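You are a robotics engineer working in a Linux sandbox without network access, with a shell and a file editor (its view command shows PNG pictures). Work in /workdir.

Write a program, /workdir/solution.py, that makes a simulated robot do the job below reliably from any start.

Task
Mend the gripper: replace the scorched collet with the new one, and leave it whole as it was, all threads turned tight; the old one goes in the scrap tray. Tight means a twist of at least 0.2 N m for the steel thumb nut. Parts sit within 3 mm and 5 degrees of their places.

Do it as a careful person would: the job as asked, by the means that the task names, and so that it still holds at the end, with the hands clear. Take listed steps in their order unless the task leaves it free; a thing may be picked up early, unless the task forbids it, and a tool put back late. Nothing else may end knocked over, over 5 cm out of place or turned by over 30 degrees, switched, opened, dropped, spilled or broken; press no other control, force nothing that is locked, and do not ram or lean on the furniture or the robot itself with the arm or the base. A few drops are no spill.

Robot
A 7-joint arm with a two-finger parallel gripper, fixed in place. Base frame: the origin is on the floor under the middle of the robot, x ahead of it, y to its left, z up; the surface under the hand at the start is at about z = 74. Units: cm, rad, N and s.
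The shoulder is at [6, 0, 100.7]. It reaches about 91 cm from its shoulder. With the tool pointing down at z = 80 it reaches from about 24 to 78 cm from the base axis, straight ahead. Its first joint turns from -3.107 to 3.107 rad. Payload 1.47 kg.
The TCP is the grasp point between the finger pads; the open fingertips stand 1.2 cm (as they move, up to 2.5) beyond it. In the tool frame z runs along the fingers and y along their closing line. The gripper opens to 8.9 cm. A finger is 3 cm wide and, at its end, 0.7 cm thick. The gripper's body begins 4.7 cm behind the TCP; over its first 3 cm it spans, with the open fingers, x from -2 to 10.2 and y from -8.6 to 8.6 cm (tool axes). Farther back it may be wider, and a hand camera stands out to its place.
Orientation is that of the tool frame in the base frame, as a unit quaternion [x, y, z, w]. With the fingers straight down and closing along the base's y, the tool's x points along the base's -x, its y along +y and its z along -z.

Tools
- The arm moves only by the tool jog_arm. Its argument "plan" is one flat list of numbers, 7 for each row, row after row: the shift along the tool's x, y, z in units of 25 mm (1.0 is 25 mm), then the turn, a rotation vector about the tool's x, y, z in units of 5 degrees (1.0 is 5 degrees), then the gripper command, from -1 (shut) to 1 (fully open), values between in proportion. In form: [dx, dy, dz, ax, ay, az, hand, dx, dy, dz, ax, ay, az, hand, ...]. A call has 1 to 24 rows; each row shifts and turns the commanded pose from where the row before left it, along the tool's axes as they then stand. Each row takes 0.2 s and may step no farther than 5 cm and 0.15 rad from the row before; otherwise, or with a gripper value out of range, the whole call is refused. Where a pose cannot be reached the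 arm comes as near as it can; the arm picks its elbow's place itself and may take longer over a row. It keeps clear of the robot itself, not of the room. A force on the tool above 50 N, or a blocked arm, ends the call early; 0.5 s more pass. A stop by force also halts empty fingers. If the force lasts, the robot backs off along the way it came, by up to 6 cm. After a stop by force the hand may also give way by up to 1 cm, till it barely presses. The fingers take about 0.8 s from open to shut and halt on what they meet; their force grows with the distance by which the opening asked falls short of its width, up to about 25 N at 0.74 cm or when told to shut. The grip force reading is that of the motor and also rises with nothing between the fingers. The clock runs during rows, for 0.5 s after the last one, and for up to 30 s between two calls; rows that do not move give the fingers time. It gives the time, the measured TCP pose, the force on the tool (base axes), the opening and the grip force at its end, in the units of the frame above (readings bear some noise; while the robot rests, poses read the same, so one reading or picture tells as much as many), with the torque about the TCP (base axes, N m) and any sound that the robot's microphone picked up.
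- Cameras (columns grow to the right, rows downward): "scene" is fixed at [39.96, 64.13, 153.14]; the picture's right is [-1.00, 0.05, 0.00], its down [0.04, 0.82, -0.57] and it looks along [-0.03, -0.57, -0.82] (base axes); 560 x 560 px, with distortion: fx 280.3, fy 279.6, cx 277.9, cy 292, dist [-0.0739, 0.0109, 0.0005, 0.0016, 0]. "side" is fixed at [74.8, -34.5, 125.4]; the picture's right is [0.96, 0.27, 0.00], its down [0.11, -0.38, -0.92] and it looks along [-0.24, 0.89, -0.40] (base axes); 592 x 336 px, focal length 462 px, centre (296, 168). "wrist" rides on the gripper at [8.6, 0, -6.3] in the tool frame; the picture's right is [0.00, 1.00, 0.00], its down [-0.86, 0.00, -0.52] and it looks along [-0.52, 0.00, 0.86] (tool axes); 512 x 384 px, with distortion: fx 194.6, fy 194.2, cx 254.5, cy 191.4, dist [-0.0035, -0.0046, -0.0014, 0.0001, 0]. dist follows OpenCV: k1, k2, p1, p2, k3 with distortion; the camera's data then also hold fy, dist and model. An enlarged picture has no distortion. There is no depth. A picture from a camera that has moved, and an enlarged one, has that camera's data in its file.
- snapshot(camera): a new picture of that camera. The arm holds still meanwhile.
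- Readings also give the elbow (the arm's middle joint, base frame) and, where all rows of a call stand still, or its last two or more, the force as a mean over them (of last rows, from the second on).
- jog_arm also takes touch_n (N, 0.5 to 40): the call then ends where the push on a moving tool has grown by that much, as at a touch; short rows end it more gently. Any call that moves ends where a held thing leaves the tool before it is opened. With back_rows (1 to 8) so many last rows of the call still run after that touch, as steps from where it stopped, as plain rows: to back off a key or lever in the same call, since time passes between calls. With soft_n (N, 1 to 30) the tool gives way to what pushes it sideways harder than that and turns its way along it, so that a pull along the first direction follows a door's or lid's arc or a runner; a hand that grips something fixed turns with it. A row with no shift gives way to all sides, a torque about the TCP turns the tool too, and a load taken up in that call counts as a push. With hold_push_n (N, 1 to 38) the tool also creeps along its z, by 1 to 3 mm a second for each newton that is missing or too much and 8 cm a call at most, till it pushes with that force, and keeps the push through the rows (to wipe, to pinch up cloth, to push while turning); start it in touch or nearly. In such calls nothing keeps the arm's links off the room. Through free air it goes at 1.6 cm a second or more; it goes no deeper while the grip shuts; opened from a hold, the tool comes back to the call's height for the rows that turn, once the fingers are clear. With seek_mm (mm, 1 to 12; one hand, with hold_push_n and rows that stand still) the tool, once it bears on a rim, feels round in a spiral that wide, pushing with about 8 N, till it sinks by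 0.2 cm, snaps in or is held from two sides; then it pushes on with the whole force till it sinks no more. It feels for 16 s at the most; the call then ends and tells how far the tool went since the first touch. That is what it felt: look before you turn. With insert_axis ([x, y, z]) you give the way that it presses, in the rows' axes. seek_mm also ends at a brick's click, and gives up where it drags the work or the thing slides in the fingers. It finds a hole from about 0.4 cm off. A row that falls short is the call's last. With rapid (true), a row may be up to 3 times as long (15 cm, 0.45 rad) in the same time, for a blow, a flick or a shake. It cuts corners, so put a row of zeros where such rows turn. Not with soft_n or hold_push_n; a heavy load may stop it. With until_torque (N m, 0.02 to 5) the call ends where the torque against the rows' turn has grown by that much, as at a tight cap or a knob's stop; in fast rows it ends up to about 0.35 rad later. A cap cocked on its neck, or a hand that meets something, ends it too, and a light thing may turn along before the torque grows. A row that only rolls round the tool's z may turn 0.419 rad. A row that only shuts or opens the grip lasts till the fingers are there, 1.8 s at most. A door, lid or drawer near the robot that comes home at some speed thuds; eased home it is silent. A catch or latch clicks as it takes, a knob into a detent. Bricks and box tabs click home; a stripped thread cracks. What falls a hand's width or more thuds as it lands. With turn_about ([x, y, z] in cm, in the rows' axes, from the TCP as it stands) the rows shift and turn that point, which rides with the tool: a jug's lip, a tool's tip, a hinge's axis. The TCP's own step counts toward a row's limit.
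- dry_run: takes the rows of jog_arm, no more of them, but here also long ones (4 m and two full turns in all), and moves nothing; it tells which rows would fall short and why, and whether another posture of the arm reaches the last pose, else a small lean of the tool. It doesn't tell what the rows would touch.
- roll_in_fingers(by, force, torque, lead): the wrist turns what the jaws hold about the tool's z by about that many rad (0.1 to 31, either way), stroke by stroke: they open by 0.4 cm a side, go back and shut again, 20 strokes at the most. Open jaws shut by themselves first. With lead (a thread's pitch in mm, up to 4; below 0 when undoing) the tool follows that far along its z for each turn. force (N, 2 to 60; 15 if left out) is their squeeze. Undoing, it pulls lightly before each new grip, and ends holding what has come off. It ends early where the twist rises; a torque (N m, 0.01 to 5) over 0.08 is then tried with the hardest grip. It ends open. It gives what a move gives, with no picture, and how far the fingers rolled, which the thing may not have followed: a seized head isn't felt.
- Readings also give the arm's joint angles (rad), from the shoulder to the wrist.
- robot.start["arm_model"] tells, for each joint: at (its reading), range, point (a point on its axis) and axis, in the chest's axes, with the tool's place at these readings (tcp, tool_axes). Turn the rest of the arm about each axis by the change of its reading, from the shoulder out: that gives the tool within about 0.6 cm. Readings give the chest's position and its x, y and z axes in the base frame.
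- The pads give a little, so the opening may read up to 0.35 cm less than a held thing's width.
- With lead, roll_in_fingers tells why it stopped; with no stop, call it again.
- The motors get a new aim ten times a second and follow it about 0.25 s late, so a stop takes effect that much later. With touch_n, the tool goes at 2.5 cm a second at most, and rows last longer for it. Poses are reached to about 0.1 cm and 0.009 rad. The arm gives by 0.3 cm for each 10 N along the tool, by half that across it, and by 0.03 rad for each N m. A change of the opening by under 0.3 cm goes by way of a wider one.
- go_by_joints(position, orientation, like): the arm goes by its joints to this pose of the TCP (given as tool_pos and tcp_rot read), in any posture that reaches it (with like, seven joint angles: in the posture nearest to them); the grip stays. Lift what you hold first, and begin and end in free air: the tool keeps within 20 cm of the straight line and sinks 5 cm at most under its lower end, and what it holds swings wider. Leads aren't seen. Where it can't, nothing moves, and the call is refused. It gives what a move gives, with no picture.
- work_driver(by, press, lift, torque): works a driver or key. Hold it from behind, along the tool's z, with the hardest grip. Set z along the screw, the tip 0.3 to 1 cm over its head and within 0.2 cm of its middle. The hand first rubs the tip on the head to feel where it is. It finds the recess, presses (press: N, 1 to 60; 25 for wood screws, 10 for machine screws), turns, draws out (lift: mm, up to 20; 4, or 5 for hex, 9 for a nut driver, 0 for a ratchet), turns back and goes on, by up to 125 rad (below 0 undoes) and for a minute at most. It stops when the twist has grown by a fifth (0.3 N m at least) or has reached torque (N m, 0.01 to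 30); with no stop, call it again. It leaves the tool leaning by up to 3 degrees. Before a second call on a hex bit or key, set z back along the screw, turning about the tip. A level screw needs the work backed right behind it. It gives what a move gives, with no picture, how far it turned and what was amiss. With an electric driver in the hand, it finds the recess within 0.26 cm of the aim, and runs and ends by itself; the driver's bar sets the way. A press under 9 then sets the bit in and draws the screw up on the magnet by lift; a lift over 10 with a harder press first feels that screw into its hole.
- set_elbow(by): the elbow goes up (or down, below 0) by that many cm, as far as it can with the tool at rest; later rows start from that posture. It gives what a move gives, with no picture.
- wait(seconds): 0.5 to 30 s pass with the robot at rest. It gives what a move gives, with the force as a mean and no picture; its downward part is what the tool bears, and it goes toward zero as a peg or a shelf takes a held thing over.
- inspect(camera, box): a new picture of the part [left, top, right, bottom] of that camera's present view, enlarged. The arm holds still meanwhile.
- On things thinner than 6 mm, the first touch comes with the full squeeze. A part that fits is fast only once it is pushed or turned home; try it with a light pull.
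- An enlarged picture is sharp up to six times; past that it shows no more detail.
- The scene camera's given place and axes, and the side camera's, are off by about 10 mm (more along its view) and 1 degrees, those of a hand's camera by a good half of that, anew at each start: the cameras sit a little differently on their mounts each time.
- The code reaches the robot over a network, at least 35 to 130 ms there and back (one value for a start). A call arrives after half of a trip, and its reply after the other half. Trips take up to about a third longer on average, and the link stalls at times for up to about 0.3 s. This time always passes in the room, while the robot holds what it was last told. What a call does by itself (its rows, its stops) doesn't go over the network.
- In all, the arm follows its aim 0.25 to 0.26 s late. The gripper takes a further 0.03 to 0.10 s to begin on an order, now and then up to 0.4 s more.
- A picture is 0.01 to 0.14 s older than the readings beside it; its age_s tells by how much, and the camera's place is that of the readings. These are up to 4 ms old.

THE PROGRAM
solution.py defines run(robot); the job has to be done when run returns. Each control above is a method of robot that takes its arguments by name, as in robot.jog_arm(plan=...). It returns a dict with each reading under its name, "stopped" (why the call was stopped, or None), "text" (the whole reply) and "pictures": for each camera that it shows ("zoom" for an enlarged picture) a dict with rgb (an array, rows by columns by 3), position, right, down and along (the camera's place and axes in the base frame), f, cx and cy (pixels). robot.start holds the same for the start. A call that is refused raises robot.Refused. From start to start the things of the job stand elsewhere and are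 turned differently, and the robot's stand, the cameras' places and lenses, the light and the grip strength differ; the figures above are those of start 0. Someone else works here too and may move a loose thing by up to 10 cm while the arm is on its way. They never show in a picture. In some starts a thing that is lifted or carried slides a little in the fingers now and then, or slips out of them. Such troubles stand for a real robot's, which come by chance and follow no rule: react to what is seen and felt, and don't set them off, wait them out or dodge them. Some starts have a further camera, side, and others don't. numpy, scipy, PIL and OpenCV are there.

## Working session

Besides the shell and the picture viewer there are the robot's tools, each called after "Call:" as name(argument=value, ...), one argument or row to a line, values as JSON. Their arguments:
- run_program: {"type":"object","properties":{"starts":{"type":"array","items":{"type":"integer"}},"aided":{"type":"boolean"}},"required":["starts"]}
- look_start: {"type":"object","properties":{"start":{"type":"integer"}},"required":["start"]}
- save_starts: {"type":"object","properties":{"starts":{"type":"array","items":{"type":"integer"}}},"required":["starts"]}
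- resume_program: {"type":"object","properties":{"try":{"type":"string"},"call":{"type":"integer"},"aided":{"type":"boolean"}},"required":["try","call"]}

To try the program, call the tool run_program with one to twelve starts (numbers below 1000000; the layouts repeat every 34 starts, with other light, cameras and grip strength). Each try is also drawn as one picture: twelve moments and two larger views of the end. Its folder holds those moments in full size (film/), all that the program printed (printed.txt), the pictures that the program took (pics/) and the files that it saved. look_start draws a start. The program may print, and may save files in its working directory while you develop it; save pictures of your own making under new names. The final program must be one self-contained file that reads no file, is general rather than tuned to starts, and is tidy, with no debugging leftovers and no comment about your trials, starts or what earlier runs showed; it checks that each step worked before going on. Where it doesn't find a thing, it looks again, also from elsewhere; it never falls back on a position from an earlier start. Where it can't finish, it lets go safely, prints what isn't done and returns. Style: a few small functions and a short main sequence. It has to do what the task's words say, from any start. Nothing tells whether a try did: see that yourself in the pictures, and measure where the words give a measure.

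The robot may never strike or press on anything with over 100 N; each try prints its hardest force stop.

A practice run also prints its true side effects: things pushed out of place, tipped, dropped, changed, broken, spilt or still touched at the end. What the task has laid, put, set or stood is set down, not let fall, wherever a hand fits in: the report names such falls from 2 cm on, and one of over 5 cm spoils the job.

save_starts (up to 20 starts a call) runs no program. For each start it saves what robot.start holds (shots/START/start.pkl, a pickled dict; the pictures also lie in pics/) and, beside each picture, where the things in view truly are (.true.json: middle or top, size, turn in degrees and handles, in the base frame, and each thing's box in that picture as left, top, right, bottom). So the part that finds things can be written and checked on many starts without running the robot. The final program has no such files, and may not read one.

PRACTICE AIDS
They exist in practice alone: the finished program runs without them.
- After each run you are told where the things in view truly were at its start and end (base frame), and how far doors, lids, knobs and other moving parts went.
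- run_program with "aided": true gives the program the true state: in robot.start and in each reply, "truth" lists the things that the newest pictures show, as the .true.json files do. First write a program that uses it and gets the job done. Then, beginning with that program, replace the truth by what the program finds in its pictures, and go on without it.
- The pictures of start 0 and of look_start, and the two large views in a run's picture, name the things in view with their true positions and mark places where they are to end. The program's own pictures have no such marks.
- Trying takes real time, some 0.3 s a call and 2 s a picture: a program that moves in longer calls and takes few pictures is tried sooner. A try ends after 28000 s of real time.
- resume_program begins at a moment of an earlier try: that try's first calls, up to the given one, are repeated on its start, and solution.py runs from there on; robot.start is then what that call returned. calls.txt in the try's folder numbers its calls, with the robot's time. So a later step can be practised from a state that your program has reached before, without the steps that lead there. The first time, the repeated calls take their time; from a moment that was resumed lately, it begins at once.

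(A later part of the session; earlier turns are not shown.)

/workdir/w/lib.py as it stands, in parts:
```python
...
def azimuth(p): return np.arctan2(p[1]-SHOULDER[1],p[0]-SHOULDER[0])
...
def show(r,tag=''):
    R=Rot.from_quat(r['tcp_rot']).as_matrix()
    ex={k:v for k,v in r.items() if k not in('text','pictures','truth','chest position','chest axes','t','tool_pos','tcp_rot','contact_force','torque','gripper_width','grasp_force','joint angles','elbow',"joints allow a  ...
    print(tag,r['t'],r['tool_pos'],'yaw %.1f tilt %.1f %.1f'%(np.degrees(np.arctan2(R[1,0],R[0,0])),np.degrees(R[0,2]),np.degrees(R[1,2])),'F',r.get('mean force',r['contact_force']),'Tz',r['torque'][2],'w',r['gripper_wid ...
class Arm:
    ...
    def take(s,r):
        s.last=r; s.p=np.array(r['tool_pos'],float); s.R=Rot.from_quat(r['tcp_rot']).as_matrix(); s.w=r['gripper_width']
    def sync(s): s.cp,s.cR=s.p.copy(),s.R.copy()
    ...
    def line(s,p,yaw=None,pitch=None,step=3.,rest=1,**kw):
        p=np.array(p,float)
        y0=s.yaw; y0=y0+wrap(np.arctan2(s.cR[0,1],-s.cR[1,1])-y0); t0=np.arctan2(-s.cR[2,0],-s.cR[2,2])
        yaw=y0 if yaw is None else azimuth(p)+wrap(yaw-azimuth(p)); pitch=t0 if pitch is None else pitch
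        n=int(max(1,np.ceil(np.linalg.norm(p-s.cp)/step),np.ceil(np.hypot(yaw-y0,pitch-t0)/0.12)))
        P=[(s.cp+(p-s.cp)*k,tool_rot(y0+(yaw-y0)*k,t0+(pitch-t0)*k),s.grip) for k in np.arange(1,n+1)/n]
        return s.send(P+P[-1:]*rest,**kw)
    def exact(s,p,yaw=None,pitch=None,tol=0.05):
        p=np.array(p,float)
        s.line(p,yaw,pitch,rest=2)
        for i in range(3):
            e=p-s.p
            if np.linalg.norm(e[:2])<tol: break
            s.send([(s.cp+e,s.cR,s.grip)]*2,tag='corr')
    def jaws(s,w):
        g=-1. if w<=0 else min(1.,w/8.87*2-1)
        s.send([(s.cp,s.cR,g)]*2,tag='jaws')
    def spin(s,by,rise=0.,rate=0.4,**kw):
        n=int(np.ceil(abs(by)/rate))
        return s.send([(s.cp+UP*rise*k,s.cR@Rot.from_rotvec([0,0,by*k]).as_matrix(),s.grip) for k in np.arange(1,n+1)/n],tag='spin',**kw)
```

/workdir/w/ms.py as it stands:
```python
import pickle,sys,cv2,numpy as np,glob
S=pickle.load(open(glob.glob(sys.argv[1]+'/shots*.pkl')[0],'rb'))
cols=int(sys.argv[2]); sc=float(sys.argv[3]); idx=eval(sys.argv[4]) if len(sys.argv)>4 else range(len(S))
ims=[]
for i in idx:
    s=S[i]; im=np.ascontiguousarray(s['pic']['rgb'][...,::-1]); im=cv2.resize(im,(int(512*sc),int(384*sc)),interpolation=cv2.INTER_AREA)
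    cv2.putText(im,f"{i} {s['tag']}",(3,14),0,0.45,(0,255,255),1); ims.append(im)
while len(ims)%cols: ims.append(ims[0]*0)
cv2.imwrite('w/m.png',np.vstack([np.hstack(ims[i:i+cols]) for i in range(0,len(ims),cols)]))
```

```bash
cd /workdir; D=$(ls -d runs/*|tail -1); cut -c1-200 $D/printed.txt | head -36
```

```text
  spin err [-0.02  0.    0.03] 709.9 [53.77, -15.3, 89.16] yaw 151.3 tilt 0.1 0.6 F [0.6, -0.3, 1.0] Tz -0.02 w 0.0 18.2 q -1.972 2.499 
  jaws err [-0.02  0.    0.03] 711.2 [53.77, -15.3, 89.16] yaw 151.2 tilt 0.0 0.5 F [-0.16, 0.17, -0.03] Tz 0.02 w 3.98 0.0 q -1.972 2.501 
  spin err [-0.02 -0.02  0.02] 714.4 [53.77, -15.32, 89.15] yaw 83.7 tilt -0.0 0.6 F [-0.6, 0.5, -0.2] Tz -0.01 w 3.98 0.1 q -1.922 -2.599 
  jaws err [-0.03 -0.02  0.02] 715.8 [53.76, -15.32, 89.15] yaw 83.5 tilt 0.3 0.3 F [0.15, -0.15, -0.17] Tz -0.02 w 0.0 18.9 q -1.923 -2.597 
  spin err [0.01 0.02 0.06] 719.8 [53.77, -15.3, 89.16] yaw 151.2 tilt 0.1 0.1 F [-0.1, -0.5, -0.1] Tz 0.0 w 0.0 18.7 q -1.981 2.501 
  jaws err [0.01 0.02 0.05] 721.2 [53.77, -15.3, 89.15] yaw 151.3 tilt 0.1 0.1 F [0.1, 0.09, 0.09] Tz -0.03 w 3.97 0.1 q -1.981 2.499 
  spin err [0.   0.   0.02] 724.5 [53.76, -15.32, 89.12] yaw 83.9 tilt -0.2 0.3 F [-0.4, 0.5, -0.1] Tz -0.01 w 3.97 0.1 q -1.923 -2.602 
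  jaws err [ 0.   -0.02  0.09] 725.9 [53.76, -15.34, 89.19] yaw 83.8 tilt -0.2 0.3 F [-0.13, -0.01, -0.02] Tz 0.02 w 0.0 17.8 q -1.923 -2.602 
  spin err [0.01 0.   0.  ] 729.9 [53.77, -15.34, 89.14] yaw 151.5 tilt 0.2 0.2 F [-0.5, -0.3, 0.2] Tz 0.0 w 0.0 18.8 q -1.977 2.496 
  jaws err [0.01 0.   0.  ] 731.5 [53.77, -15.34, 89.14] yaw 151.5 tilt 0.2 0.2 F [-0.03, -0.07, -0.27] Tz -0.01 w 4.02 0.1 q -1.977 2.496 
  spin err [0.03 0.05 0.01] 734.7 [53.79, -15.29, 89.15] yaw 84.0 tilt -0.1 0.3 F [0.7, 0.3, 0.1] Tz 0.01 w 4.02 0.0 q -1.925 -2.604 
  jaws err [0.   0.03 0.  ] 736.1 [53.76, -15.31, 89.14] yaw 83.5 tilt -0.1 0.3 F [-0.11, -0.09, 0.03] Tz 0.02 w 0.02 19.1 q -1.925 -2.595 
  spin err [ 0.04 -0.02  0.09] 740.1 [53.8, -15.33, 89.18] yaw 151.8 tilt 0.1 0.1 F [0.4, 0.2, 0.2] Tz -0.01 w 0.02 18.8 q -1.981 2.494 
  jaws err [ 0.04 -0.01  0.1 ] 741.5 [53.8, -15.32, 89.19] yaw 151.8 tilt 0.1 0.1 F [0.14, -0.11, -0.15] Tz -0.01 w 3.99 0.0 q -1.981 2.492 
  spin err [0.05 0.02 0.08] 744.6 [53.81, -15.29, 89.17] yaw 84.0 tilt -0.2 0.2 F [0.8, 0.2, 0.8] Tz -0.01 w 3.99 0.0 q -1.927 -2.604 
  jaws err [0.04 0.02 0.07] 746.0 [53.8, -15.29, 89.16] yaw 84.1 tilt -0.2 0.2 F [-0.02, -0.08, -0.07] Tz -0.02 w 0.0 18.5 q -1.927 -2.604 
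   TW [0.01, -0.01, -0.05]
  jaws err [0.01 0.01 0.  ] 750.3 [53.81, -15.28, 89.16] yaw 84.1 tilt -0.2 0.2 F [-0.06, -0.01, -0.04] Tz 0.03 w 3.99 0.0 q -1.927 -2.604 
  spin err [-0.01 -0.04  0.01] 753.6 [53.79, -15.33, 89.17] yaw 170.1 tilt 0.1 -0.0 F [0.3, -0.6, -0.7] Tz 0.0 w 3.99 0.0 q 0.97 -3.047 
  jaws err [ 0.   -0.02  0.01] 755.0 [53.8, -15.31, 89.17] yaw 170.1 tilt 0.1 -0.0 F [0.24, -0.22, -0.1] Tz 0.0 w 0.01 18.8 q 0.969 -3.049 
   TW [0.01, 0.03, -0.02]
  spin err [-0.01 -0.04 -0.01] 758.8 [53.79, -15.33, 89.15] yaw 167.8 tilt 0.0 0.1 F [0.1, -0.2, 0.4] Tz -0.01 w 0.01 18.5 q 0.96 -3.012 
   TW [-0.01, 0.02, 0.0]
  spin err [-0.01 -0.03 -0.02] 762.5 [53.79, -15.32, 89.14] yaw 165.7 tilt 0.0 0.1 F [0.3, 0.1, 0.1] Tz 0.01 w 0.01 18.7 q 0.953 -2.978 
   TW [-0.02, -0.01, 0.01]
  spin err [-0.01 -0.01 -0.02] 766.2 [53.79, -15.3, 89.14] yaw 163.4 tilt 0.0 0.1 F [-0.7, -0.1, 0.8] Tz 0.0 w 0.01 18.4 q 0.946 -2.941 
   TW [0.02, 0.04, 0.03]
  spin err [-0.01 -0.01 -0.03] 769.9 [53.79, -15.3, 89.13] yaw 161.0 tilt 0.0 0.1 F [-0.4, 0.3, 0.5] Tz 0.01 w 0.01 18.8 q 0.937 -2.902 
   TW [-0.01, -0.02, -0.01]
  spin err [-0.03 -0.02  0.07] 773.6 [53.77, -15.31, 89.23] yaw 158.6 tilt 0.0 0.1 F [-0.6, -0.2, -0.7] Tz -0.01 w 0.01 19.1 q 0.93 -2.866 
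   TW [-0.03, -0.04, 0.0]
  spin err [-0.04 -0.03  0.05] 777.4 [53.76, -15.32, 89.21] yaw 156.3 tilt 0.0 0.1 F [0.8, 0.3, 0.3] Tz -0.02 w 0.01 18.8 q 0.923 -2.829 
   TW [0.02, -0.03, 0.0]
  spin err [-0.04 -0.01  0.05] 781.1 [53.76, -15.3, 89.21] yaw 154.1 tilt 0.0 0.1 F [-1.0, 0.3, -0.3] Tz -0.02 w 0.01 18.5 q 0.916 -2.793 
   TW [-0.03, 0.01, -0.01]
  spin err [-0.04  0.    0.04] 784.8 [53.76, -15.29, 89.2] yaw 152.0 tilt -0.1 0.1 F [0.5, 0.1, 0.3] Tz -0.03 w 0.01 18.9 q 0.909 -2.758 
```

```bash
cd /workdir; cat w/lib.py > solution.py; cat >> solution.py <<'E'
def run(robot):
    a=Arm(robot)
    def twist():
        T=[]
        for i in range(3):
            T.append(robot.wait(seconds=.5)['torque'][2])
        print('   TW',T,round(np.degrees(a.yaw),1))
    def nuts():
        r=robot.snapshot(camera='wrist'); print([(t['centre'],t['yaw']) for t in r['truth'] if 'nut' in t['name']])
    stud=np.array([60.5,-1.2,86.45]); az=azimuth(stud)
    a.line(stud+UP*4,az-1,0); a.jaws(4.2); a.exact(stud); a.jaws(0)
    for k in range(4):
        a.spin(-.03); twist()
    a.spin(-2); twist(); nuts()
    a.spin(3,rate=.3,until_torque=.2); twist(); nuts()
    for k in range(5):
        a.spin(.04); twist()
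    nuts()
    a.jaws(4.); a.sync(); a.jaws(0); a.spin(-1.5); a.jaws(4)
    r=robot.roll_in_fingers(by=4,lead=1,torque=.3); show(r); a.take(r); a.sync(); nuts()
    a.jaws(0)
    a.spin(.6,rate=.04,until_torque=.35); twist(); nuts()
    a.jaws(4); a.line(a.cp+UP*4)
E
```

```text
(no output)
```

Call:
run_program(
  starts=[5],
  aided=true,
)

```text
start 5: the program ran to its end; ended at 95 s after 69 calls; force stops 0; side effects: none; picture: runs/009_start5/film.png
truly, at the start (base frame, cm): collet middle [60.5, -4.6, 81.8], turned -90.0 degrees; new collet middle [74.1, -20.8, 76.0], turned -122.0 degrees; collet middle [60.5, -11.8, 81.8], turned -90.0 degrees; collet middle [60.5, -15.4, 81.8], turned -90.0 degrees; silver keeper plate middle [60.5, -10.0, 80.6], turned -90.0 degrees; black stripper plate middle [60.5, -10.0, 83.4], turned -90.0 degrees; white spacer middle [60.5, -1.2, 82.0], turned -90.0 degrees; white spacer middle [60.5, -18.8, 82.0], turned -90.0 degrees; steel thumb nut middle [60.5, -1.2, 84.5], turned -90.0 degrees; steel thumb nut middle [60.5, -18.8, 84.5], turned -90.0 degrees; scorched collet middle [60.5, -8.2, 81.8], turned -90.0 degrees; scrap top [53.8, 16.7, 74.4], turned -98.0 degrees; scrap tray middle [53.8, 16.7, 75.5], turned -98.0 degrees
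truly, at the end (base frame, cm): collet middle [60.5, -4.6, 81.8], turned -90.0 degrees; new collet middle [74.1, -20.8, 76.0], turned -122.0 degrees; collet middle [60.5, -11.8, 81.8], turned -90.0 degrees; collet middle [60.5, -15.4, 81.8], turned -90.0 degrees; silver keeper plate middle [60.5, -10.0, 80.6], turned -90.0 degrees; black stripper plate middle [60.5, -10.0, 83.4], turned -90.0 degrees; white spacer middle [60.5, -1.2, 82.0], turned -90.0 degrees; white spacer middle [60.5, -18.8, 82.0], turned -90.0 degrees; steel thumb nut middle [60.5, -1.2, 84.5], turned -119.0 degrees; steel thumb nut middle [60.5, -18.8, 84.5], turned -90.0 degrees; scorched collet middle [60.5, -8.2, 81.8], turned -90.0 degrees; scrap top [53.8, 16.7, 74.4], turned -98.0 degrees; scrap tray middle [53.8, 16.7, 75.5], turned -98.0 degrees; leaflet middle [91.3, -15.0, 87.3], turned -99.0 degrees
2, -1.38, 86.4] yaw -85.1 tilt 0.2 0.0 F [-1.9, 1.3, 0.3] Tz 0.16 w 2.58 22.7 q -1.011 1.065 
   TW [0.16, 0.04, 0.08] -85.1
  spin err [-0.01  0.   -0.01] 47.7 [60.52, -1.38, 86.4] yaw -87.2 tilt 0.1 0.1 F [0.9, -0.9, 0.6] Tz 0.27 w 2.58 23.4 q -1.016 1.1 
   TW [0.16, 0.06, 0.12] -87.2
  spin err [-0.02  0.   -0.01] 51.7 [60.51, -1.38, 86.4] yaw -89.4 tilt 0.1 0.1 F [0.9, -1.3, 0.0] Tz 0.23 w 2.58 22.5 q -1.021 1.133 
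   TW [0.17, -0.02, 0.03] -89.4
  spin err [-0.03  0.   -0.02] 55.8 [60.5, -1.38, 86.39] yaw -91.8 tilt 0.1 0.1 F [-0.7, 0.7, -0.7] Tz 0.21 w 2.58 23.1 q -1.028 1.171 
   TW [0.2, 0.15, 0.05] -91.8
  spin err [-0.03  0.   -0.03] 59.8 [60.5, -1.38, 86.38] yaw -93.9 tilt -0.1 0.1 F [-0.7, -0.3, -0.1] Tz 0.32 w 2.58 22.9 q -1.031 1.204 
   TW [0.09, 0.13, 0.1] -93.9
[([60.5, -1.2, 84.5], -108.0), ([60.5, -18.8, 84.5], -90.0)]
  jaws err [-0.03  0.   -0.03] 64.3 [60.5, -1.38, 86.38] yaw -94.8 tilt -0.1 0.1 F [-0.21, -0.15, 0.29] Tz 0.02 w 4.02 0.1 q -1.035 1.22 
  jaws err [0. 0. 0.] 65.7 [60.5, -1.38, 86.38] yaw -94.8 tilt -0.1 0.1 F [0.01, -0.07, 0.41] Tz -0.01 w 2.6 22.8 q -1.035 1.22 
  spin err [0.17 0.19 0.03] 67.1 [60.67, -1.19, 86.41] yaw -8.4 tilt 0.2 -0.1 F [4.0, 2.1, -0.2] Tz -0.06 w 2.6 22.8 q -0.756 -0.141 
  jaws err [0.17 0.2  0.04] 68.7 [60.67, -1.18, 86.42] yaw -8.1 tilt 0.3 -0.1 F [0.2, 0.09, -0.15] Tz 0.0 w 4.06 0.2 q -0.756 -0.145 
 83.7 [60.48, -1.14, 86.37] yaw -45.5 tilt -0.2 -0.2 F [0.03, 0.0, 0.06] Tz 0.02 w 4.06 0.0 q -0.791 0.49 {'stopped': 'the twist at the wrist rose to the torque asked for', 'fingers rolled': 1.518, 'strokes': 3}
[([60.5, -1.2, 84.5], -119.0), ([60.5, -18.8, 84.5], -90.0)]
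  jaws err [0. 0. 0.] 85.2 [60.48, -1.14, 86.37] yaw -45.5 tilt -0.2 -0.2 F [0.08, 0.05, 0.15] Tz -0.05 w 2.59 23.2 q -0.791 0.49 
  spin err [ 0.02  0.06 -0.06] 89.6 [60.5, -1.08, 86.31] yaw -78.6 tilt -0.1 0.1 F [0.8, 0.3, -0.2] Tz -0.03 w 2.64 22.7 q -0.88 1.023 {'stopped': 'stopped in row 15: the torque grew by the amount asked; the commanded pose is now the measured one', 'stopped in row 15': 'the torque grew by the amount asked; the commanded pose is now the measured one'}
   TW [0.07, 0.1, 0.03] -78.6
[([60.5, -1.2, 84.5], -119.0), ([60.5, -18.8, 84.5], -90.0)]
  jaws err [ 0.    0.   -0.01] 94.2 [60.5, -1.08, 86.3] yaw -78.1 tilt -0.1 -0.1 F [-0.13, -0.07, -0.16] Tz 0.0 w 4.03 0.0 q -0.878 1.018 
   err [0.01 0.   0.01] 95.3 [60.51, -1.08, 90.32] yaw -78.1 tilt -0.1 0.1 F [0.0, 0.3, 0.3] Tz 0.0 w 4.03 0.0 q -0.915 1.058
```

```bash
cd /workdir; D=$(ls -d runs/*|tail -1); cut -c1-200 $D/printed.txt | head -22 | grep -v "^  spin err.*w 2.*[0-9] $"
```

```text
   err [-0.03 -0.03  0.07] 5.4 [53.37, 2.25, 97.71] yaw 16.4 tilt -0.2 -0.0 F [-0.3, 0.1, 0.4] Tz 0.03 w 8.89 0.0 q -0.876 -0.251 
   err [-0.12 -0.12  0.16] 8.4 [60.38, -1.32, 90.61] yaw -58.7 tilt -0.1 0.2 F [-0.8, 0.6, -0.3] Tz 0.01 w 8.89 0.1 q -0.981 0.688 
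  jaws err [-0.11 -0.12  0.17] 10.0 [60.39, -1.32, 90.62] yaw -58.7 tilt 0.0 0.3 F [0.12, 0.1, 0.18] Tz 0.02 w 4.16 0.0 q -0.979 0.688 
   err [-0.05 -0.07  0.16] 11.3 [60.45, -1.27, 86.61] yaw -58.7 tilt 0.0 0.3 F [0.07, -0.22, -0.01] Tz -0.01 w 4.16 0.0 q -0.925 0.653 
  corr err [ 0.01 -0.08  0.09] 12.3 [60.56, -1.21, 86.38] yaw -58.7 tilt -0.1 0.2 F [-0.2, -0.4, 0.3] Tz -0.02 w 4.16 0.1 q -0.92 0.653 
  corr err [-0.03 -0.02  0.15] 13.3 [60.46, -1.14, 86.51] yaw -58.7 tilt 0.0 0.3 F [-0.2, 1.2, -0.3] Tz 0.0 w 4.16 0.1 q -0.922 0.654 
  corr err [ 0.01 -0.03  0.17] 14.4 [60.54, -1.21, 86.47] yaw -58.7 tilt 0.0 0.3 F [0.1, -0.3, -1.1] Tz 0.0 w 4.16 0.0 q -0.92 0.653 
  jaws err [ 0.   -0.04  0.18] 15.8 [60.53, -1.22, 86.48] yaw -58.7 tilt -0.1 0.2 F [-0.61, -0.37, 0.02] Tz -0.01 w 2.68 23.2 q -0.92 0.653 
   TW [-0.1, -0.05, 0.06] -57.4
   TW [-0.01, 0.02, -0.05] -55.7
   TW [-0.05, -0.02, 0.0] -53.9
   TW [-0.08, 0.02, -0.03] -52.2
   TW [0.01, 0.0, 0.01] 63.1
[([60.5, -1.2, 84.6], 31.0), ([60.5, -18.8, 84.5], -90.0)]
  spin err [ 0.   -0.2   0.11] 39.6 [60.53, -1.38, 86.41] yaw -83.5 tilt 0.2 0.0 F [-0.1, 1.7, 1.6] Tz -0.16 w 2.58 22.7 q -1.007 1.038 {'stopped': 'stopped in row 9: the torque grew by the amount ask
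   TW [-0.14, 0.03, -0.05] -83.5
[([60.5, -1.2, 84.5], -98.0), ([60.5, -18.8, 84.5], -90.0)]
```

```bash
cd /workdir; D=$(ls -d runs/*|tail -1); sed -n 9,22p $D/printed.txt | cut -c1-125
```

```text
  spin err [ 0.   -0.04  0.18] 16.6 [60.53, -1.22, 86.48] yaw -57.4 tilt -0.1 0.2 F [0.1, -0.4, 0.6] Tz -0.07 w 2.68 22.8 q -
   TW [-0.1, -0.05, 0.06] -57.4
  spin err [ 0.   -0.04  0.18] 20.6 [60.53, -1.22, 86.48] yaw -55.7 tilt -0.1 0.2 F [-1.7, 0.0, 0.4] Tz -0.09 w 2.68 23.2 q -
   TW [-0.01, 0.02, -0.05] -55.7
  spin err [ 0.   -0.04  0.18] 24.6 [60.53, -1.22, 86.48] yaw -53.9 tilt -0.1 0.2 F [0.2, -0.5, -0.2] Tz -0.1 w 2.68 23.2 q -
   TW [-0.05, -0.02, 0.0] -53.9
  spin err [ 0.   -0.04  0.18] 28.7 [60.53, -1.22, 86.48] yaw -52.2 tilt -0.0 0.3 F [0.7, 0.2, 0.2] Tz -0.02 w 2.68 22.7 q -0
   TW [-0.08, 0.02, -0.03] -52.2
  spin err [0.   0.04 0.22] 33.5 [60.53, -1.14, 86.52] yaw 63.1 tilt 0.0 0.0 F [0.3, 1.5, 1.9] Tz 0.0 w 2.68 23.2 q -0.55 -1.
   TW [0.01, 0.0, 0.01] 63.1
[([60.5, -1.2, 84.6], 31.0), ([60.5, -18.8, 84.5], -90.0)]
  spin err [ 0.   -0.2   0.11] 39.6 [60.53, -1.38, 86.41] yaw -83.5 tilt 0.2 0.0 F [-0.1, 1.7, 1.6] Tz -0.16 w 2.58 22.7 q -1
   TW [-0.14, 0.03, -0.05] -83.5
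[([60.5, -1.2, 84.5], -98.0), ([60.5, -18.8, 84.5], -90.0)]
```

```bash
cd /workdir; python3 - <<'E'
import pickle,numpy as np
from scipy.spatial.transform import Rotation as Rot
for s in range(0,40,3):
    d=pickle.load(open(f'shots/{s}/start.pkl','rb')); w=d['pictures']['wrist']; R=Rot.from_quat(d['tcp_rot']).as_matrix()
    sc=d['pictures']['scene']
    print(s,(R.T@(w['position']-d['tool_pos'])).round(2),(R.T@w['along']).round(3),w['rgb'].shape[:2],w['f'],w['fy'],w['cx'],w['cy'],w['dist'][:2],'|',sc['rgb'].shape[:2],sc['f'],sc['position'],d['arm_model']['point'][0],d['chest position'],d['gripper_width'])
import json,glob
for s in range(34):
    T={t['name']:t for f in glob.glob(f'shots/{s}/pics/*.true.json') for t in json.load(open(f))['things']}
    c=np.array(T['black stripper plate']['centre']); y=np.radians(T['black stripper plate']['yaw']); M=np.array([[np.cos(y),np.sin(y)],[-np.sin(y),np.cos(y)]])
    f=lambda p:tuple(float(v) for v in (M@(np.array(p)[:2]-c[:2])).round(0))
    print(s,'sh',f([6,0]),'new',f(T['new collet']['centre']),round(np.linalg.norm(np.array(T['new collet']['centre'][:2])-[6,0])),[(k[:4],f(T[k]['centre'])) for k in('scrap tray','leaflet') if k in T])
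E
```

```text
0 [ 8.62 -0.08 -6.36] [-0.518  0.001  0.855] (384, 512) 194.6 194.2 254.5 191.4 [-0.0035 -0.0046] | (560, 560) 280.3 [ 39.96  64.13 153.14] [6.0, 0.0, 0.0] [0.0, 0.0, 100.69] 8.87
3 [ 8.71 -0.02 -6.35] [-0.518  0.001  0.855] (384, 512) 194.6 194.2 254.5 191.4 [-0.0035 -0.0046] | (560, 560) 332.8 [ 40.04 -49.53 152.94] [6.0, 0.0, 0.0] [0.01, -0.01, 100.7] 8.88
6 [ 8.58 -0.07 -6.33] [-0.517  0.     0.856] (384, 512) 194.6 194.2 254.5 191.4 [-0.0035 -0.0046] | (560, 560) 272.3 [ 22.45  64.25 137.14] [6.0, 0.0, 0.0] [-0.01, -0.01, 100.69] 8.86
9 [ 8.67  0.02 -6.35] [-0.516 -0.     0.857] (384, 512) 194.6 194.2 254.5 191.4 [-0.0035 -0.0046] | (560, 560) 334.1 [ 22.58  49.52 153.07] [6.0, 0.0, 0.0] [0.0, 0.01, 100.69] 8.87
12 [ 8.59 -0.05 -6.34] [-0.517  0.001  0.856] (384, 512) 194.6 194.2 254.5 191.4 [-0.0035 -0.0046] | (560, 560) 325.7 [ 22.25 -48.94 153.33] [6.0, 0.0, 0.0] [0.01, -0.01, 100.71] 8.88
15 [ 8.69 -0.03 -6.32] [-0.517 -0.001  0.856] (384, 512) 194.6 194.2 254.5 191.4 [-0.0035 -0.0046] | (560, 560) 247.4 [ 21.87  64.56 136.94] [6.0, 0.0, 0.0] [-0.01, -0.0, 100.71] 8.93
18 [ 8.57  0.04 -6.33] [-0.517 -0.     0.856] (384, 512) 194.6 194.2 254.5 191.4 [-0.0035 -0.0046] | (560, 560) 300.7 [ 22.75  64.24 137.3 ] [6.0, 0.0, 0.0] [-0.01, 0.0, 100.71] 8.87
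21 [ 8.64  0.05 -6.35] [-0.517  0.001  0.856] (384, 512) 194.6 194.2 254.5 191.4 [-0.0035 -0.0046] | (560, 560) 263.3 [ 21.86  49.75 136.9 ] [6.0, 0.0, 0.0] [-0.0, 0.01, 100.7] 8.87
24 [ 8.63  0.04 -6.33] [-0.518  0.     0.855] (384, 512) 194.6 194.2 254.5 191.4 [-0.0035 -0.0046] | (560, 560) 266.1 [  5.55  64.21 153.21] [6.0, 0.0, 0.0] [0.0, 0.01, 100.73] 8.87
27 [ 8.62  0.02 -6.33] [-0.516  0.001  0.856] (384, 512) 194.6 194.2 254.5 191.4 [-0.0035 -0.0046] | (560, 560) 337.4 [ 22.81 -49.33 153.28] [6.0, 0.0, 0.0] [-0.0, 0.01, 100.7] 8.87
30 [ 8.65  0.01 -6.33] [-0.517  0.     0.856] (384, 512) 194.6 194.2 254.5 191.4 [-0.0035 -0.0046] | (560, 560) 283.0 [  5.92  49.51 137.28] [6.0, 0.0, 0.0] [-0.01, 0.01, 100.69] 8.88
33 [ 8.6  -0.07 -6.32] [-0.515  0.001  0.857] (384, 512) 194.6 194.2 254.5 191.4 [-0.0035 -0.0046] | (560, 560) 300.5 [ 22.84  49.2  152.51] [6.0, 0.0, 0.0] [0.01, -0.0, 100.71] 8.89
36 [ 8.56  0.01 -6.32] [-0.518  0.002  0.855] (384, 512) 194.6 194.2 254.5 191.4 [-0.0035 -0.0046] | (560, 560) 268.0 [ 22.01  64.24 153.07] [6.0, 0.0, 0.0] [0.01, 0.0, 100.7] 8.88
39 [ 8.7  -0.07 -6.33] [-0.517  0.001  0.856] (384, 512) 194.6 194.2 254.5 191.4 [-0.0035 -0.0046] | (560, 560) 275.6 [ 21.94  49.33 153.03] [6.0, 0.0, 0.0] [-0.02, -0.01, 100.7] 8.88
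0 sh (-21.0, -61.0) new (-2.0, 18.0) 82 [('scra', (-28.0, -3.0))]
1 sh (-15.0, -54.0) new (-4.0, 10.0) 66 []
2 sh (-21.0, -61.0) new (17.0, 8.0) 79 []
3 sh (-25.0, -54.0) new (23.0, -6.0) 68 []
4 sh (-16.0, -61.0) new (14.0, -10.0) 59 [('scra', (-25.0, -6.0))]
5 sh (-10.0, -54.0) new (11.0, 14.0) 71 [('scra', (-27.0, -7.0))]
6 sh (-6.0, -66.0) new (1.0, 8.0) 74 []
7 sh (-20.0, -54.0) new (17.0, -3.0) 64 []
8 sh (-30.0, -54.0) new (8.0, 8.0) 73 []
9 sh (-21.0, -61.0) new (-4.0, 11.0) 74 []
10 sh (-11.0, -66.0) new (-11.0, 12.0) 78 []
11 sh (-11.0, -61.0) new (26.0, 13.0) 83 []
12 sh (-15.0, -54.0) new (-1.0, -17.0) 40 [('scra', (-27.0, -8.0))]
13 sh (-15.0, -54.0) new (23.0, 10.0) 75 []
14 sh (-21.0, -61.0) new (25.0, 3.0) 79 []
15 sh (-6.0, -66.0) new (-2.0, -16.0) 51 []
16 sh (-20.0, -54.0) new (19.0, 13.0) 78 [('scra', (-25.0, -0.0))]
17 sh (-15.0, -54.0) new (22.0, 10.0) 75 []
18 sh (-16.0, -61.0) new (23.0, 10.0) 82 [('scra', (-27.0, 8.0))]
19 sh (-19.0, -60.0) new (20.0, -7.0) 66 []
20 sh (-15.0, -54.0) new (-3.0, 11.0) 67 [('scra', (-24.0, -5.0))]
21 sh (-24.0, -60.0) new (7.0, -16.0) 55 []
22 sh (-16.0, -66.0) new (-2.0, -10.0) 58 [('scra', (-28.0, -2.0))]
23 sh (-20.0, -54.0) new (4.0, -16.0) 45 [('scra', (-24.0, -0.0))]
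24 sh (-11.0, -61.0) new (-12.0, 8.0) 70 []
25 sh (-11.0, -66.0) new (20.0, 4.0) 77 []
26 sh (-6.0, -66.0) new (21.0, 13.0) 84 []
27 sh (-20.0, -54.0) new (16.0, -14.0) 54 [('scra', (-31.0, 8.0))]
28 sh (-16.0, -66.0) new (-3.0, -8.0) 59 []
29 sh (-6.0, -66.0) new (15.0, 8.0) 77 []
30 sh (-6.0, -66.0) new (-14.0, -16.0) 51 []
31 sh (-11.0, -61.0) new (-13.0, -10.0) 52 []
32 sh (-21.0, -61.0) new (20.0, 3.0) 76 []
33 sh (-21.0, -61.0) new (6.0, 8.0) 74 []
```

```bash
cd /workdir; python3 - <<'E'
import pickle,numpy as np,glob
from scipy.spatial.transform import Rotation as Rot
S=pickle.load(open('runs/007_start5/shots_3790.pkl','rb'))
for s in S[:24]:
    w=s['pic'];R=s['R']; C=np.array([w['right'],w['down'],w['along']]).T
    print(s['tag'][:14].ljust(14),(R.T@(w['position']-s['p'])).round(2),Rot.from_matrix(R.T@C).as_euler('zyx',degrees=True).round(2),w['f'],w['cx'],w['cy'],w['age_s'])
E
```

```text
over           [ 8.57  0.03 -6.34] [ 9.009e+01 -3.110e+01  7.000e-02] 194.6 254.5 191.4 0.035
cal            [ 8.57  0.04 -6.34] [ 8.998e+01 -3.116e+01 -4.000e-02] 307.3 253.5 274.1 0.045
cal            [ 8.6  -0.06 -6.33] [ 90.   -31.23   0.09] 307.3 253.5 274.1 0.043
cal            [ 8.64  0.02 -6.34] [ 90.01 -31.05  -0.11] 307.3 253.5 274.1 0.031
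cal            [ 8.68  0.02 -6.33] [ 9.004e+01 -3.099e+01 -2.000e-02] 307.3 253.5 274.1 0.04
lifted steel t [ 8.66 -0.05 -6.3 ] [ 90.03 -31.15   0.17] 515.7 251.9 109.8 0.021
carried steel  [ 8.66  0.08 -6.38] [ 90.18 -31.08   0.1 ] 515.7 251.9 109.8 0.047
lifted steel t [ 8.63 -0.05 -6.34] [ 9.006e+01 -3.122e+01  6.000e-02] 515.7 251.9 109.8 0.028
carried steel  [ 8.64 -0.   -6.34] [ 89.91 -31.04  -0.18] 515.7 251.9 109.8 0.051
nonuts         [ 8.65  0.04 -6.33] [ 8.999e+01 -3.103e+01 -2.000e-02] 194.6 254.5 191.4 0.053
gripped black  [ 8.6   0.06 -6.35] [ 8.999e+01 -3.104e+01 -3.000e-02] 194.6 254.5 191.4 0.047
lifted black s [ 8.62  0.05 -6.33] [ 9.000e+01 -3.103e+01 -2.000e-02] 194.6 254.5 191.4 0.031
carried black  [ 8.63  0.03 -6.33] [ 8.998e+01 -3.104e+01 -5.000e-02] 194.6 254.5 191.4 0.035
without black  [ 8.69  0.03 -6.34] [ 90.   -31.04   0.  ] 194.6 254.5 191.4 0.041
gripped white  [ 8.63  0.06 -6.34] [ 9.001e+01 -3.099e+01 -5.000e-02] 515.7 251.9 109.8 0.046
lifted white s [ 8.67  0.04 -6.34] [ 8.999e+01 -3.104e+01 -3.000e-02] 515.7 251.9 109.8 0.025
carried white  [ 8.64  0.04 -6.37] [ 9.009e+01 -3.105e+01 -3.000e-02] 515.7 251.9 109.8 0.025
gripped white  [ 8.66  0.07 -6.34] [ 9.001e+01 -3.104e+01 -4.000e-02] 515.7 251.9 109.8 0.025
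lifted white s [ 8.62  0.05 -6.33] [ 9.002e+01 -3.105e+01 -2.000e-02] 515.7 251.9 109.8 0.025
carried white  [ 8.64  0.04 -6.32] [ 9.001e+01 -3.105e+01 -3.000e-02] 515.7 251.9 109.8 0.032
gripped silver [ 8.62  0.07 -6.31] [ 9.001e+01 -3.108e+01 -3.000e-02] 194.6 254.5 191.4 0.025
lifted silver  [ 8.66  0.05 -6.35] [ 9.001e+01 -3.109e+01 -5.000e-02] 194.6 254.5 191.4 0.02
carried silver [ 8.61  0.02 -6.34] [ 9.002e+01 -3.108e+01 -7.000e-02] 194.6 254.5 191.4 0.034
without silver [ 8.65  0.06 -6.34] [ 8.999e+01 -3.108e+01  4.000e-02] 194.6 254.5 191.4 0.039
```

```bash
cd /workdir; python3 - <<'E'
import pickle,numpy as np,glob,cv2
S=pickle.load(open(glob.glob('runs/007_start0/shots*.pkl')[0],'rb'))
print([(i,s['tag']) for i,s in enumerate(S)])
E
python3 w/ms.py runs/007_start0 3 1.2 "[1,3,6,15,16,22,25,29,30]"
```

```text
[(0, 'over'), (1, 'cal'), (2, 'cal'), (3, 'cal'), (4, 'cal'), (5, 'lifted steel thumb nut'), (6, 'carried steel thumb nut'), (7, 'lifted steel thumb nut'), (8, 'carried steel thumb nut'), (9, 'nonuts'), (10, 'gripped black stripper plate'), (11, 'lifted black stripper plate'), (12, 'carried black stripper plate'), (13, 'without black stripper plate'), (14, 'gripped white spacer'), (15, 'lifted white spacer'), (16, 'carried white spacer'), (17, 'gripped white spacer'), (18, 'lifted white spacer'), (19, 'carried white spacer'), (20, 'gripped silver keeper plate'), (21, 'lifted silver keeper plate'), (22, 'carried silver keeper plate'), (23, 'without silver keeper plate'), (24, 'gripped scorched collet'), (25, 'lifted scorched collet'), (26, 'carried scorched collet'), (27, 'without scorched collet'), (28, 'over2'), (29, 'newfar'), (30, 'gripped tilted'), (31, 'find new collet')]
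```

View /workdir/w/m.png

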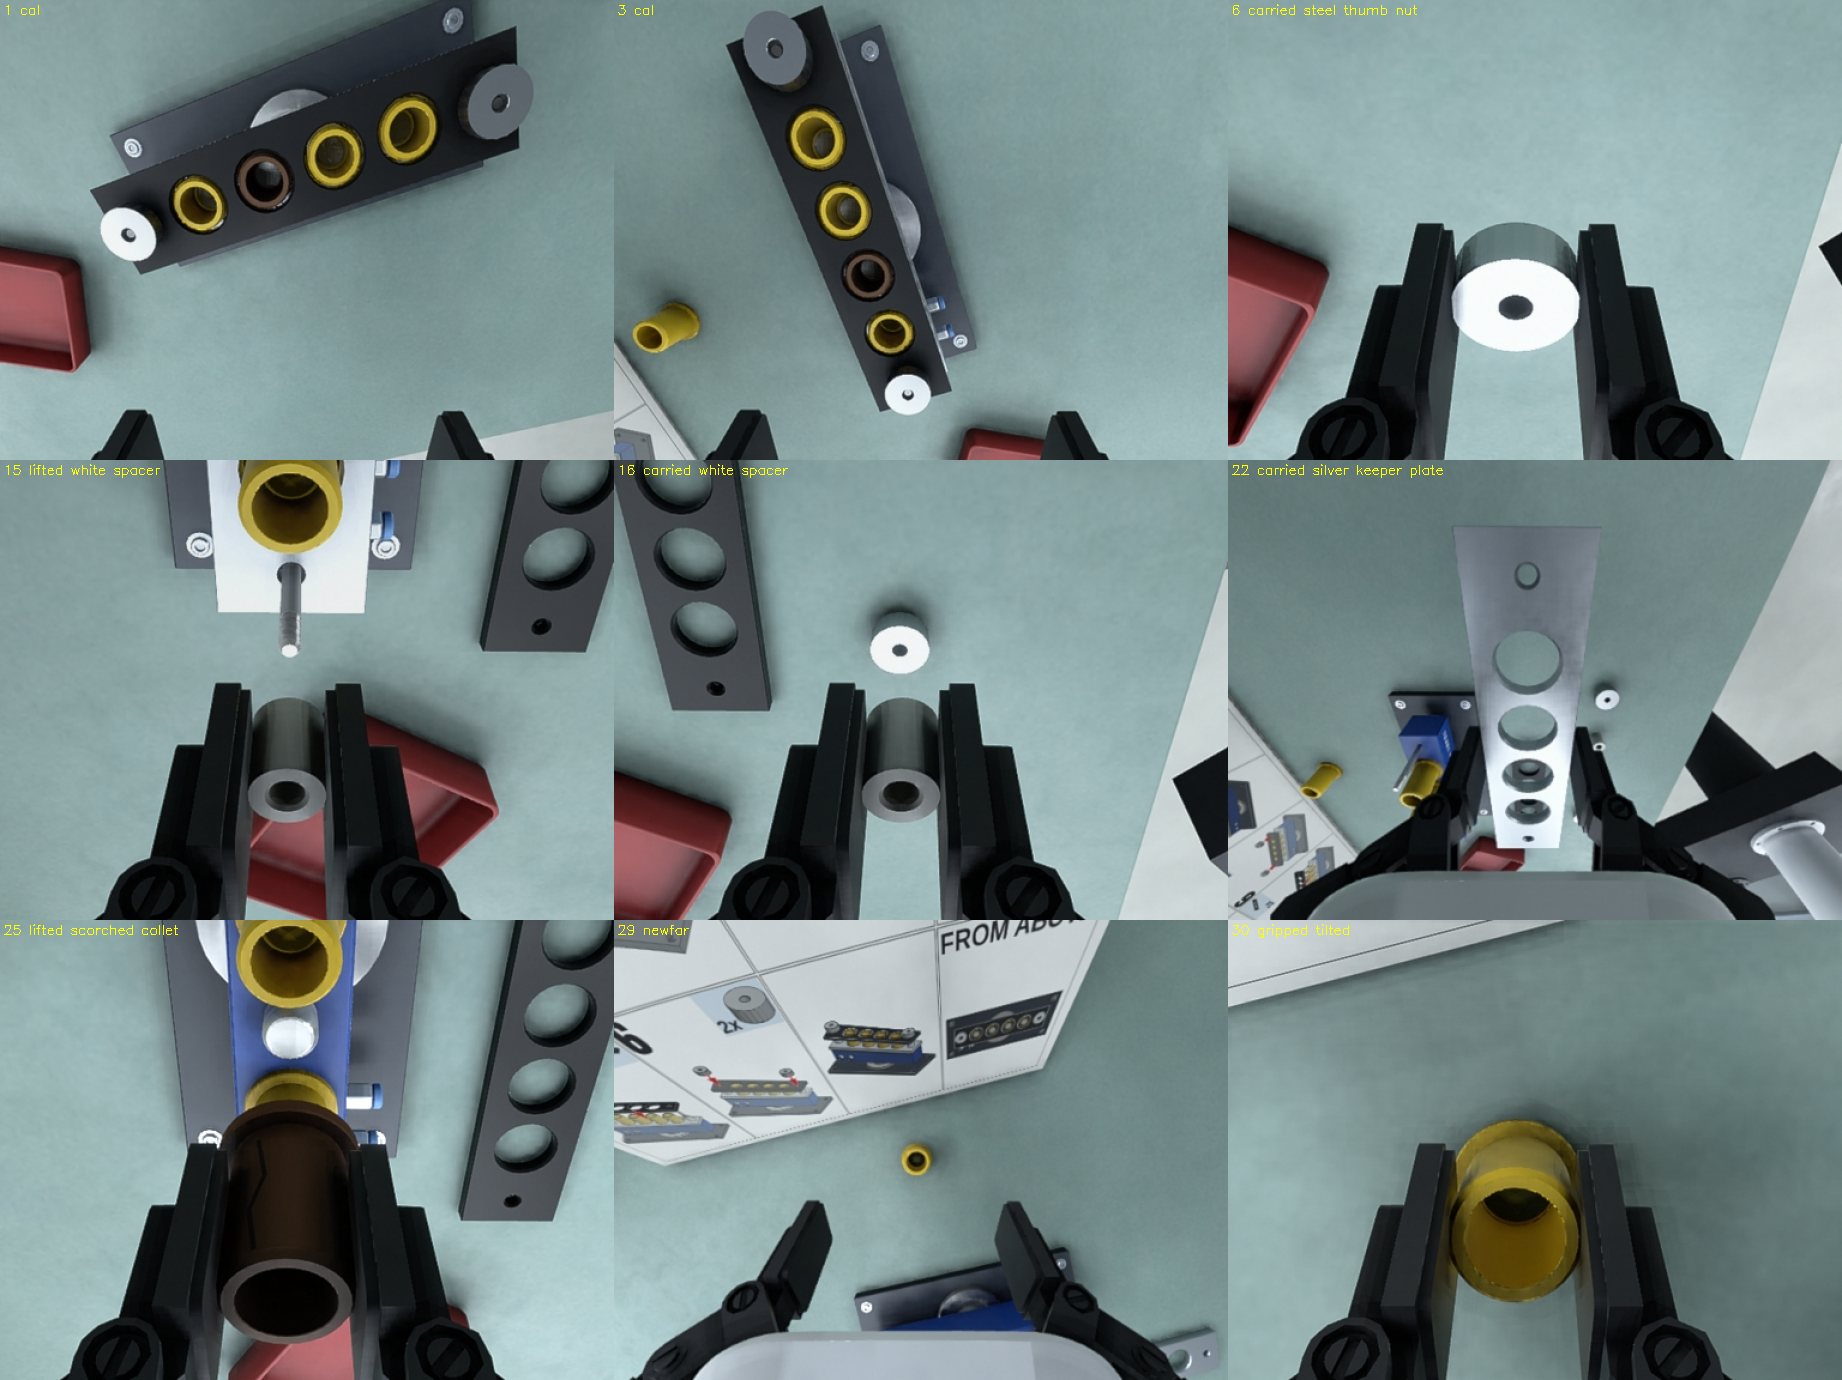

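```bash
cd /workdir; cat > w/vis0.py <<'E'
import numpy as np, cv2, pickle, glob
from scipy.spatial.transform import Rotation as Rot
from scipy.optimize import least_squares
from scipy.ndimage import map_coordinates
def pose(p,R=np.eye(3)):
    T=np.eye(4); T[:3,:3]=R; T[:3,3]=p; return T
def delta(v): return pose(v[:3],Rot.from_rotvec(v[3:6]).as_matrix())
def apply(T,P): return P@T[:3,:3].T+T[:3,3]
class View:
    def __init__(s,pic):
        s.rgb=pic['rgb']; s.f=pic['f']; s.c=np.array([pic['cx'],pic['cy']])
        s.T=pose(pic['position'],Rot.from_matrix(np.array([pic['right'],pic['down'],pic['along']]).T).as_matrix())
        if 'dist' in pic:
            K=np.array([[pic['f'],0,pic['cx']],[0,pic['fy'],pic['cy']],[0,0,1]]);K2=K.copy();K2[1,1]=pic['f']
            s.rgb=cv2.undistort(s.rgb,K,np.array(pic['dist']),None,K2)
        s.img=cv2.GaussianBlur(s.rgb.astype(np.float32),(0,0),0.8)
    def px(s,Pc): return s.f*Pc[...,:2]/Pc[...,2:]+s.c
    def sample(s,uv):
        uv=uv.astype(np.float32)
        return np.stack([map_coordinates(s.img[...,k],[uv[...,1],uv[...,0]],order=1,mode='nearest') for k in range(3)],-1)
    def edges(s,A,B,reach):
        a=s.px(A); t=s.px(B)-a; t/=np.linalg.norm(t,axis=1,keepdims=True); n=t[:,::-1]*[1,-1]
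        k=np.arange(-reach-1.5,reach+1.6,.5)
        prof=s.sample(a[:,None]+k[:,None]*n[:,None])
        g=np.linalg.norm(prof[:,2:]-prof[:,:-2],axis=2); k=k[1:-1]
        peak=(g[:,1:-1]>=g[:,2:])&(g[:,1:-1]>g[:,:-2])
        i=np.argmax(peak*np.sqrt(g[:,1:-1])*np.exp(-.5*(k[1:-1]/reach)**2),1)+1; r=np.arange(len(a))
        l,m,h=g[r,i-1],g[r,i],g[r,i+1]
        d=k[i]+.25*(l-h)/np.minimum(l-2*m+h,-1e-6)
        inside=(a>3).all(1)&(a<np.array(s.rgb.shape[1::-1])-4).all(1)&(A[:,2]>0)
        w=np.clip(m/12,0,1)*peak[r,i-1]*inside
        return a+np.where(w>0,d,0)[:,None]*n,n,w
def ring(x,r,z,n=36):
    a=np.arange(n)*2*np.pi/n
    f=lambda a:np.c_[x+r*np.cos(a),r*np.sin(a),np.full(n,z)]
    return np.stack([f(a),f(a+.01)],1)
def seg(a,b,n=20):
    a,b=np.array(a,float),np.array(b,float); k=((np.arange(n)+.5)/n)[:,None]
    return np.stack([a+(b-a)*k,a+(b-a)*(k+.002)],1)
def rect(l,w,z):
    c=[(l/2,w/2,z),(-l/2,w/2,z),(-l/2,-w/2,z),(l/2,-w/2,z)]
    return np.vstack([seg(c[i],c[(i+1)%4],12 if i%2 else 40) for i in range(4)])
def fit(views,model,x0,prior,reaches=(8,4,2,2)):
    """model(x,i)-> camera frame edge array"""
    x=np.array(x0,float)
    for reach in reaches:
        M=[v.edges(*model(x,i).transpose(1,0,2),reach) for i,v in enumerate(views)]
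        def res(x): return np.concatenate([((v.px(model(x,i)[:,0])-q)*n).sum(1)*w for i,(v,(q,n,w)) in enumerate(zip(views,M))]+[(x-x0)/prior])
        o=least_squares(res,x,loss='cauchy',f_scale=reach/5,max_nfev=10); x=o.x
    return x,o
def draw(v,E,sc=2):
    im=cv2.resize(np.ascontiguousarray(v.rgb[...,::-1]),None,fx=sc,fy=sc,interpolation=cv2.INTER_CUBIC)
    for p in (v.px(E[:,0])+.5)*sc-.5:
        if np.abs(p).max()<5000: cv2.circle(im,(int(p[0]*16),int(p[1]*16)),12,(0,0,255),-1,cv2.LINE_AA,4)
    return im
def load(run): return pickle.load(open(glob.glob(run+'/shots*.pkl')[0],'rb'))
E
cat > w/t1.py <<'E'
from vis0 import *
np.set_printoptions(suppress=True,precision=3,linewidth=150)
for run,c,yaw in(('runs/007_start0',[64,28.6,74],-45),('runs/007_start5',[60.5,-10,74],-90)):
    S=load(run); V=[View(s['pic']) for s in S[1:5]]
    def geo(d):
        return np.vstack([ring(x*d[0],r,9.8+dz) for x in(-1.5,-.5,.5,1.5) for r,dz in((d[1],0),(d[2],0))]+[ring(x*d[3],r,9.8+d[6]) for x in(-1,1) for r in d[4:6]]+[rect(20.5,4.8,9.8)])
    d0=[3.6,.93,1.3,8.8,1.35,.35,1.5]
    def model(x,i):
        T=np.linalg.inv(V[i].T@delta(x[:6]))@pose(c+x[6:9],Rot.from_euler('z',np.radians(yaw)+x[9]).as_matrix())
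        if len(x)>17: T=delta(np.r_[x[17+6*i:23+6*i]])@T
        return apply(T,geo(x[10:17]))
    x0=np.r_[np.zeros(10),d0]
    pr=np.r_[[.5]*3,[.01]*3,[.1]*3,.01,[1e-4]*7]
    x,o=fit(V,model,x0,pr,(16,12,8,4))
    pr[10:]=.1
    x,o=fit(V,model,np.r_[x[:10],d0],pr,(4,3,2,2))
    print(x,np.median(np.abs(o.fun)))
    x2,o=fit(V,model,np.r_[x,np.zeros(24)],np.r_[pr*10,np.tile([.1]*3+[.003]*3,4)],(3,2,2))
    print(x2[:17],np.median(np.abs(o.fun))); print(x2[17:].reshape(4,6))
    cv2.imwrite('w/m_%s.png'%run[-1],np.hstack([draw(V[i],model(x,i),1.8) for i in (0,2)]))
cv2.imwrite('w/m.png',np.vstack([cv2.imread('w/m_0.png'),cv2.imread('w/m_5.png')]))
E
PYTHONPATH=w python3 w/t1.py
```

```text
Traceback (most recent call last):
  File "/workdir/w/t1.py", line 1, in <module>
    from vis0 import *
  File "/workdir/w/vis0.py", line 1, in <module>
    import numpy as np, cv2, pickle, glob
ModuleNotFoundError: No module named 'cv2'
```

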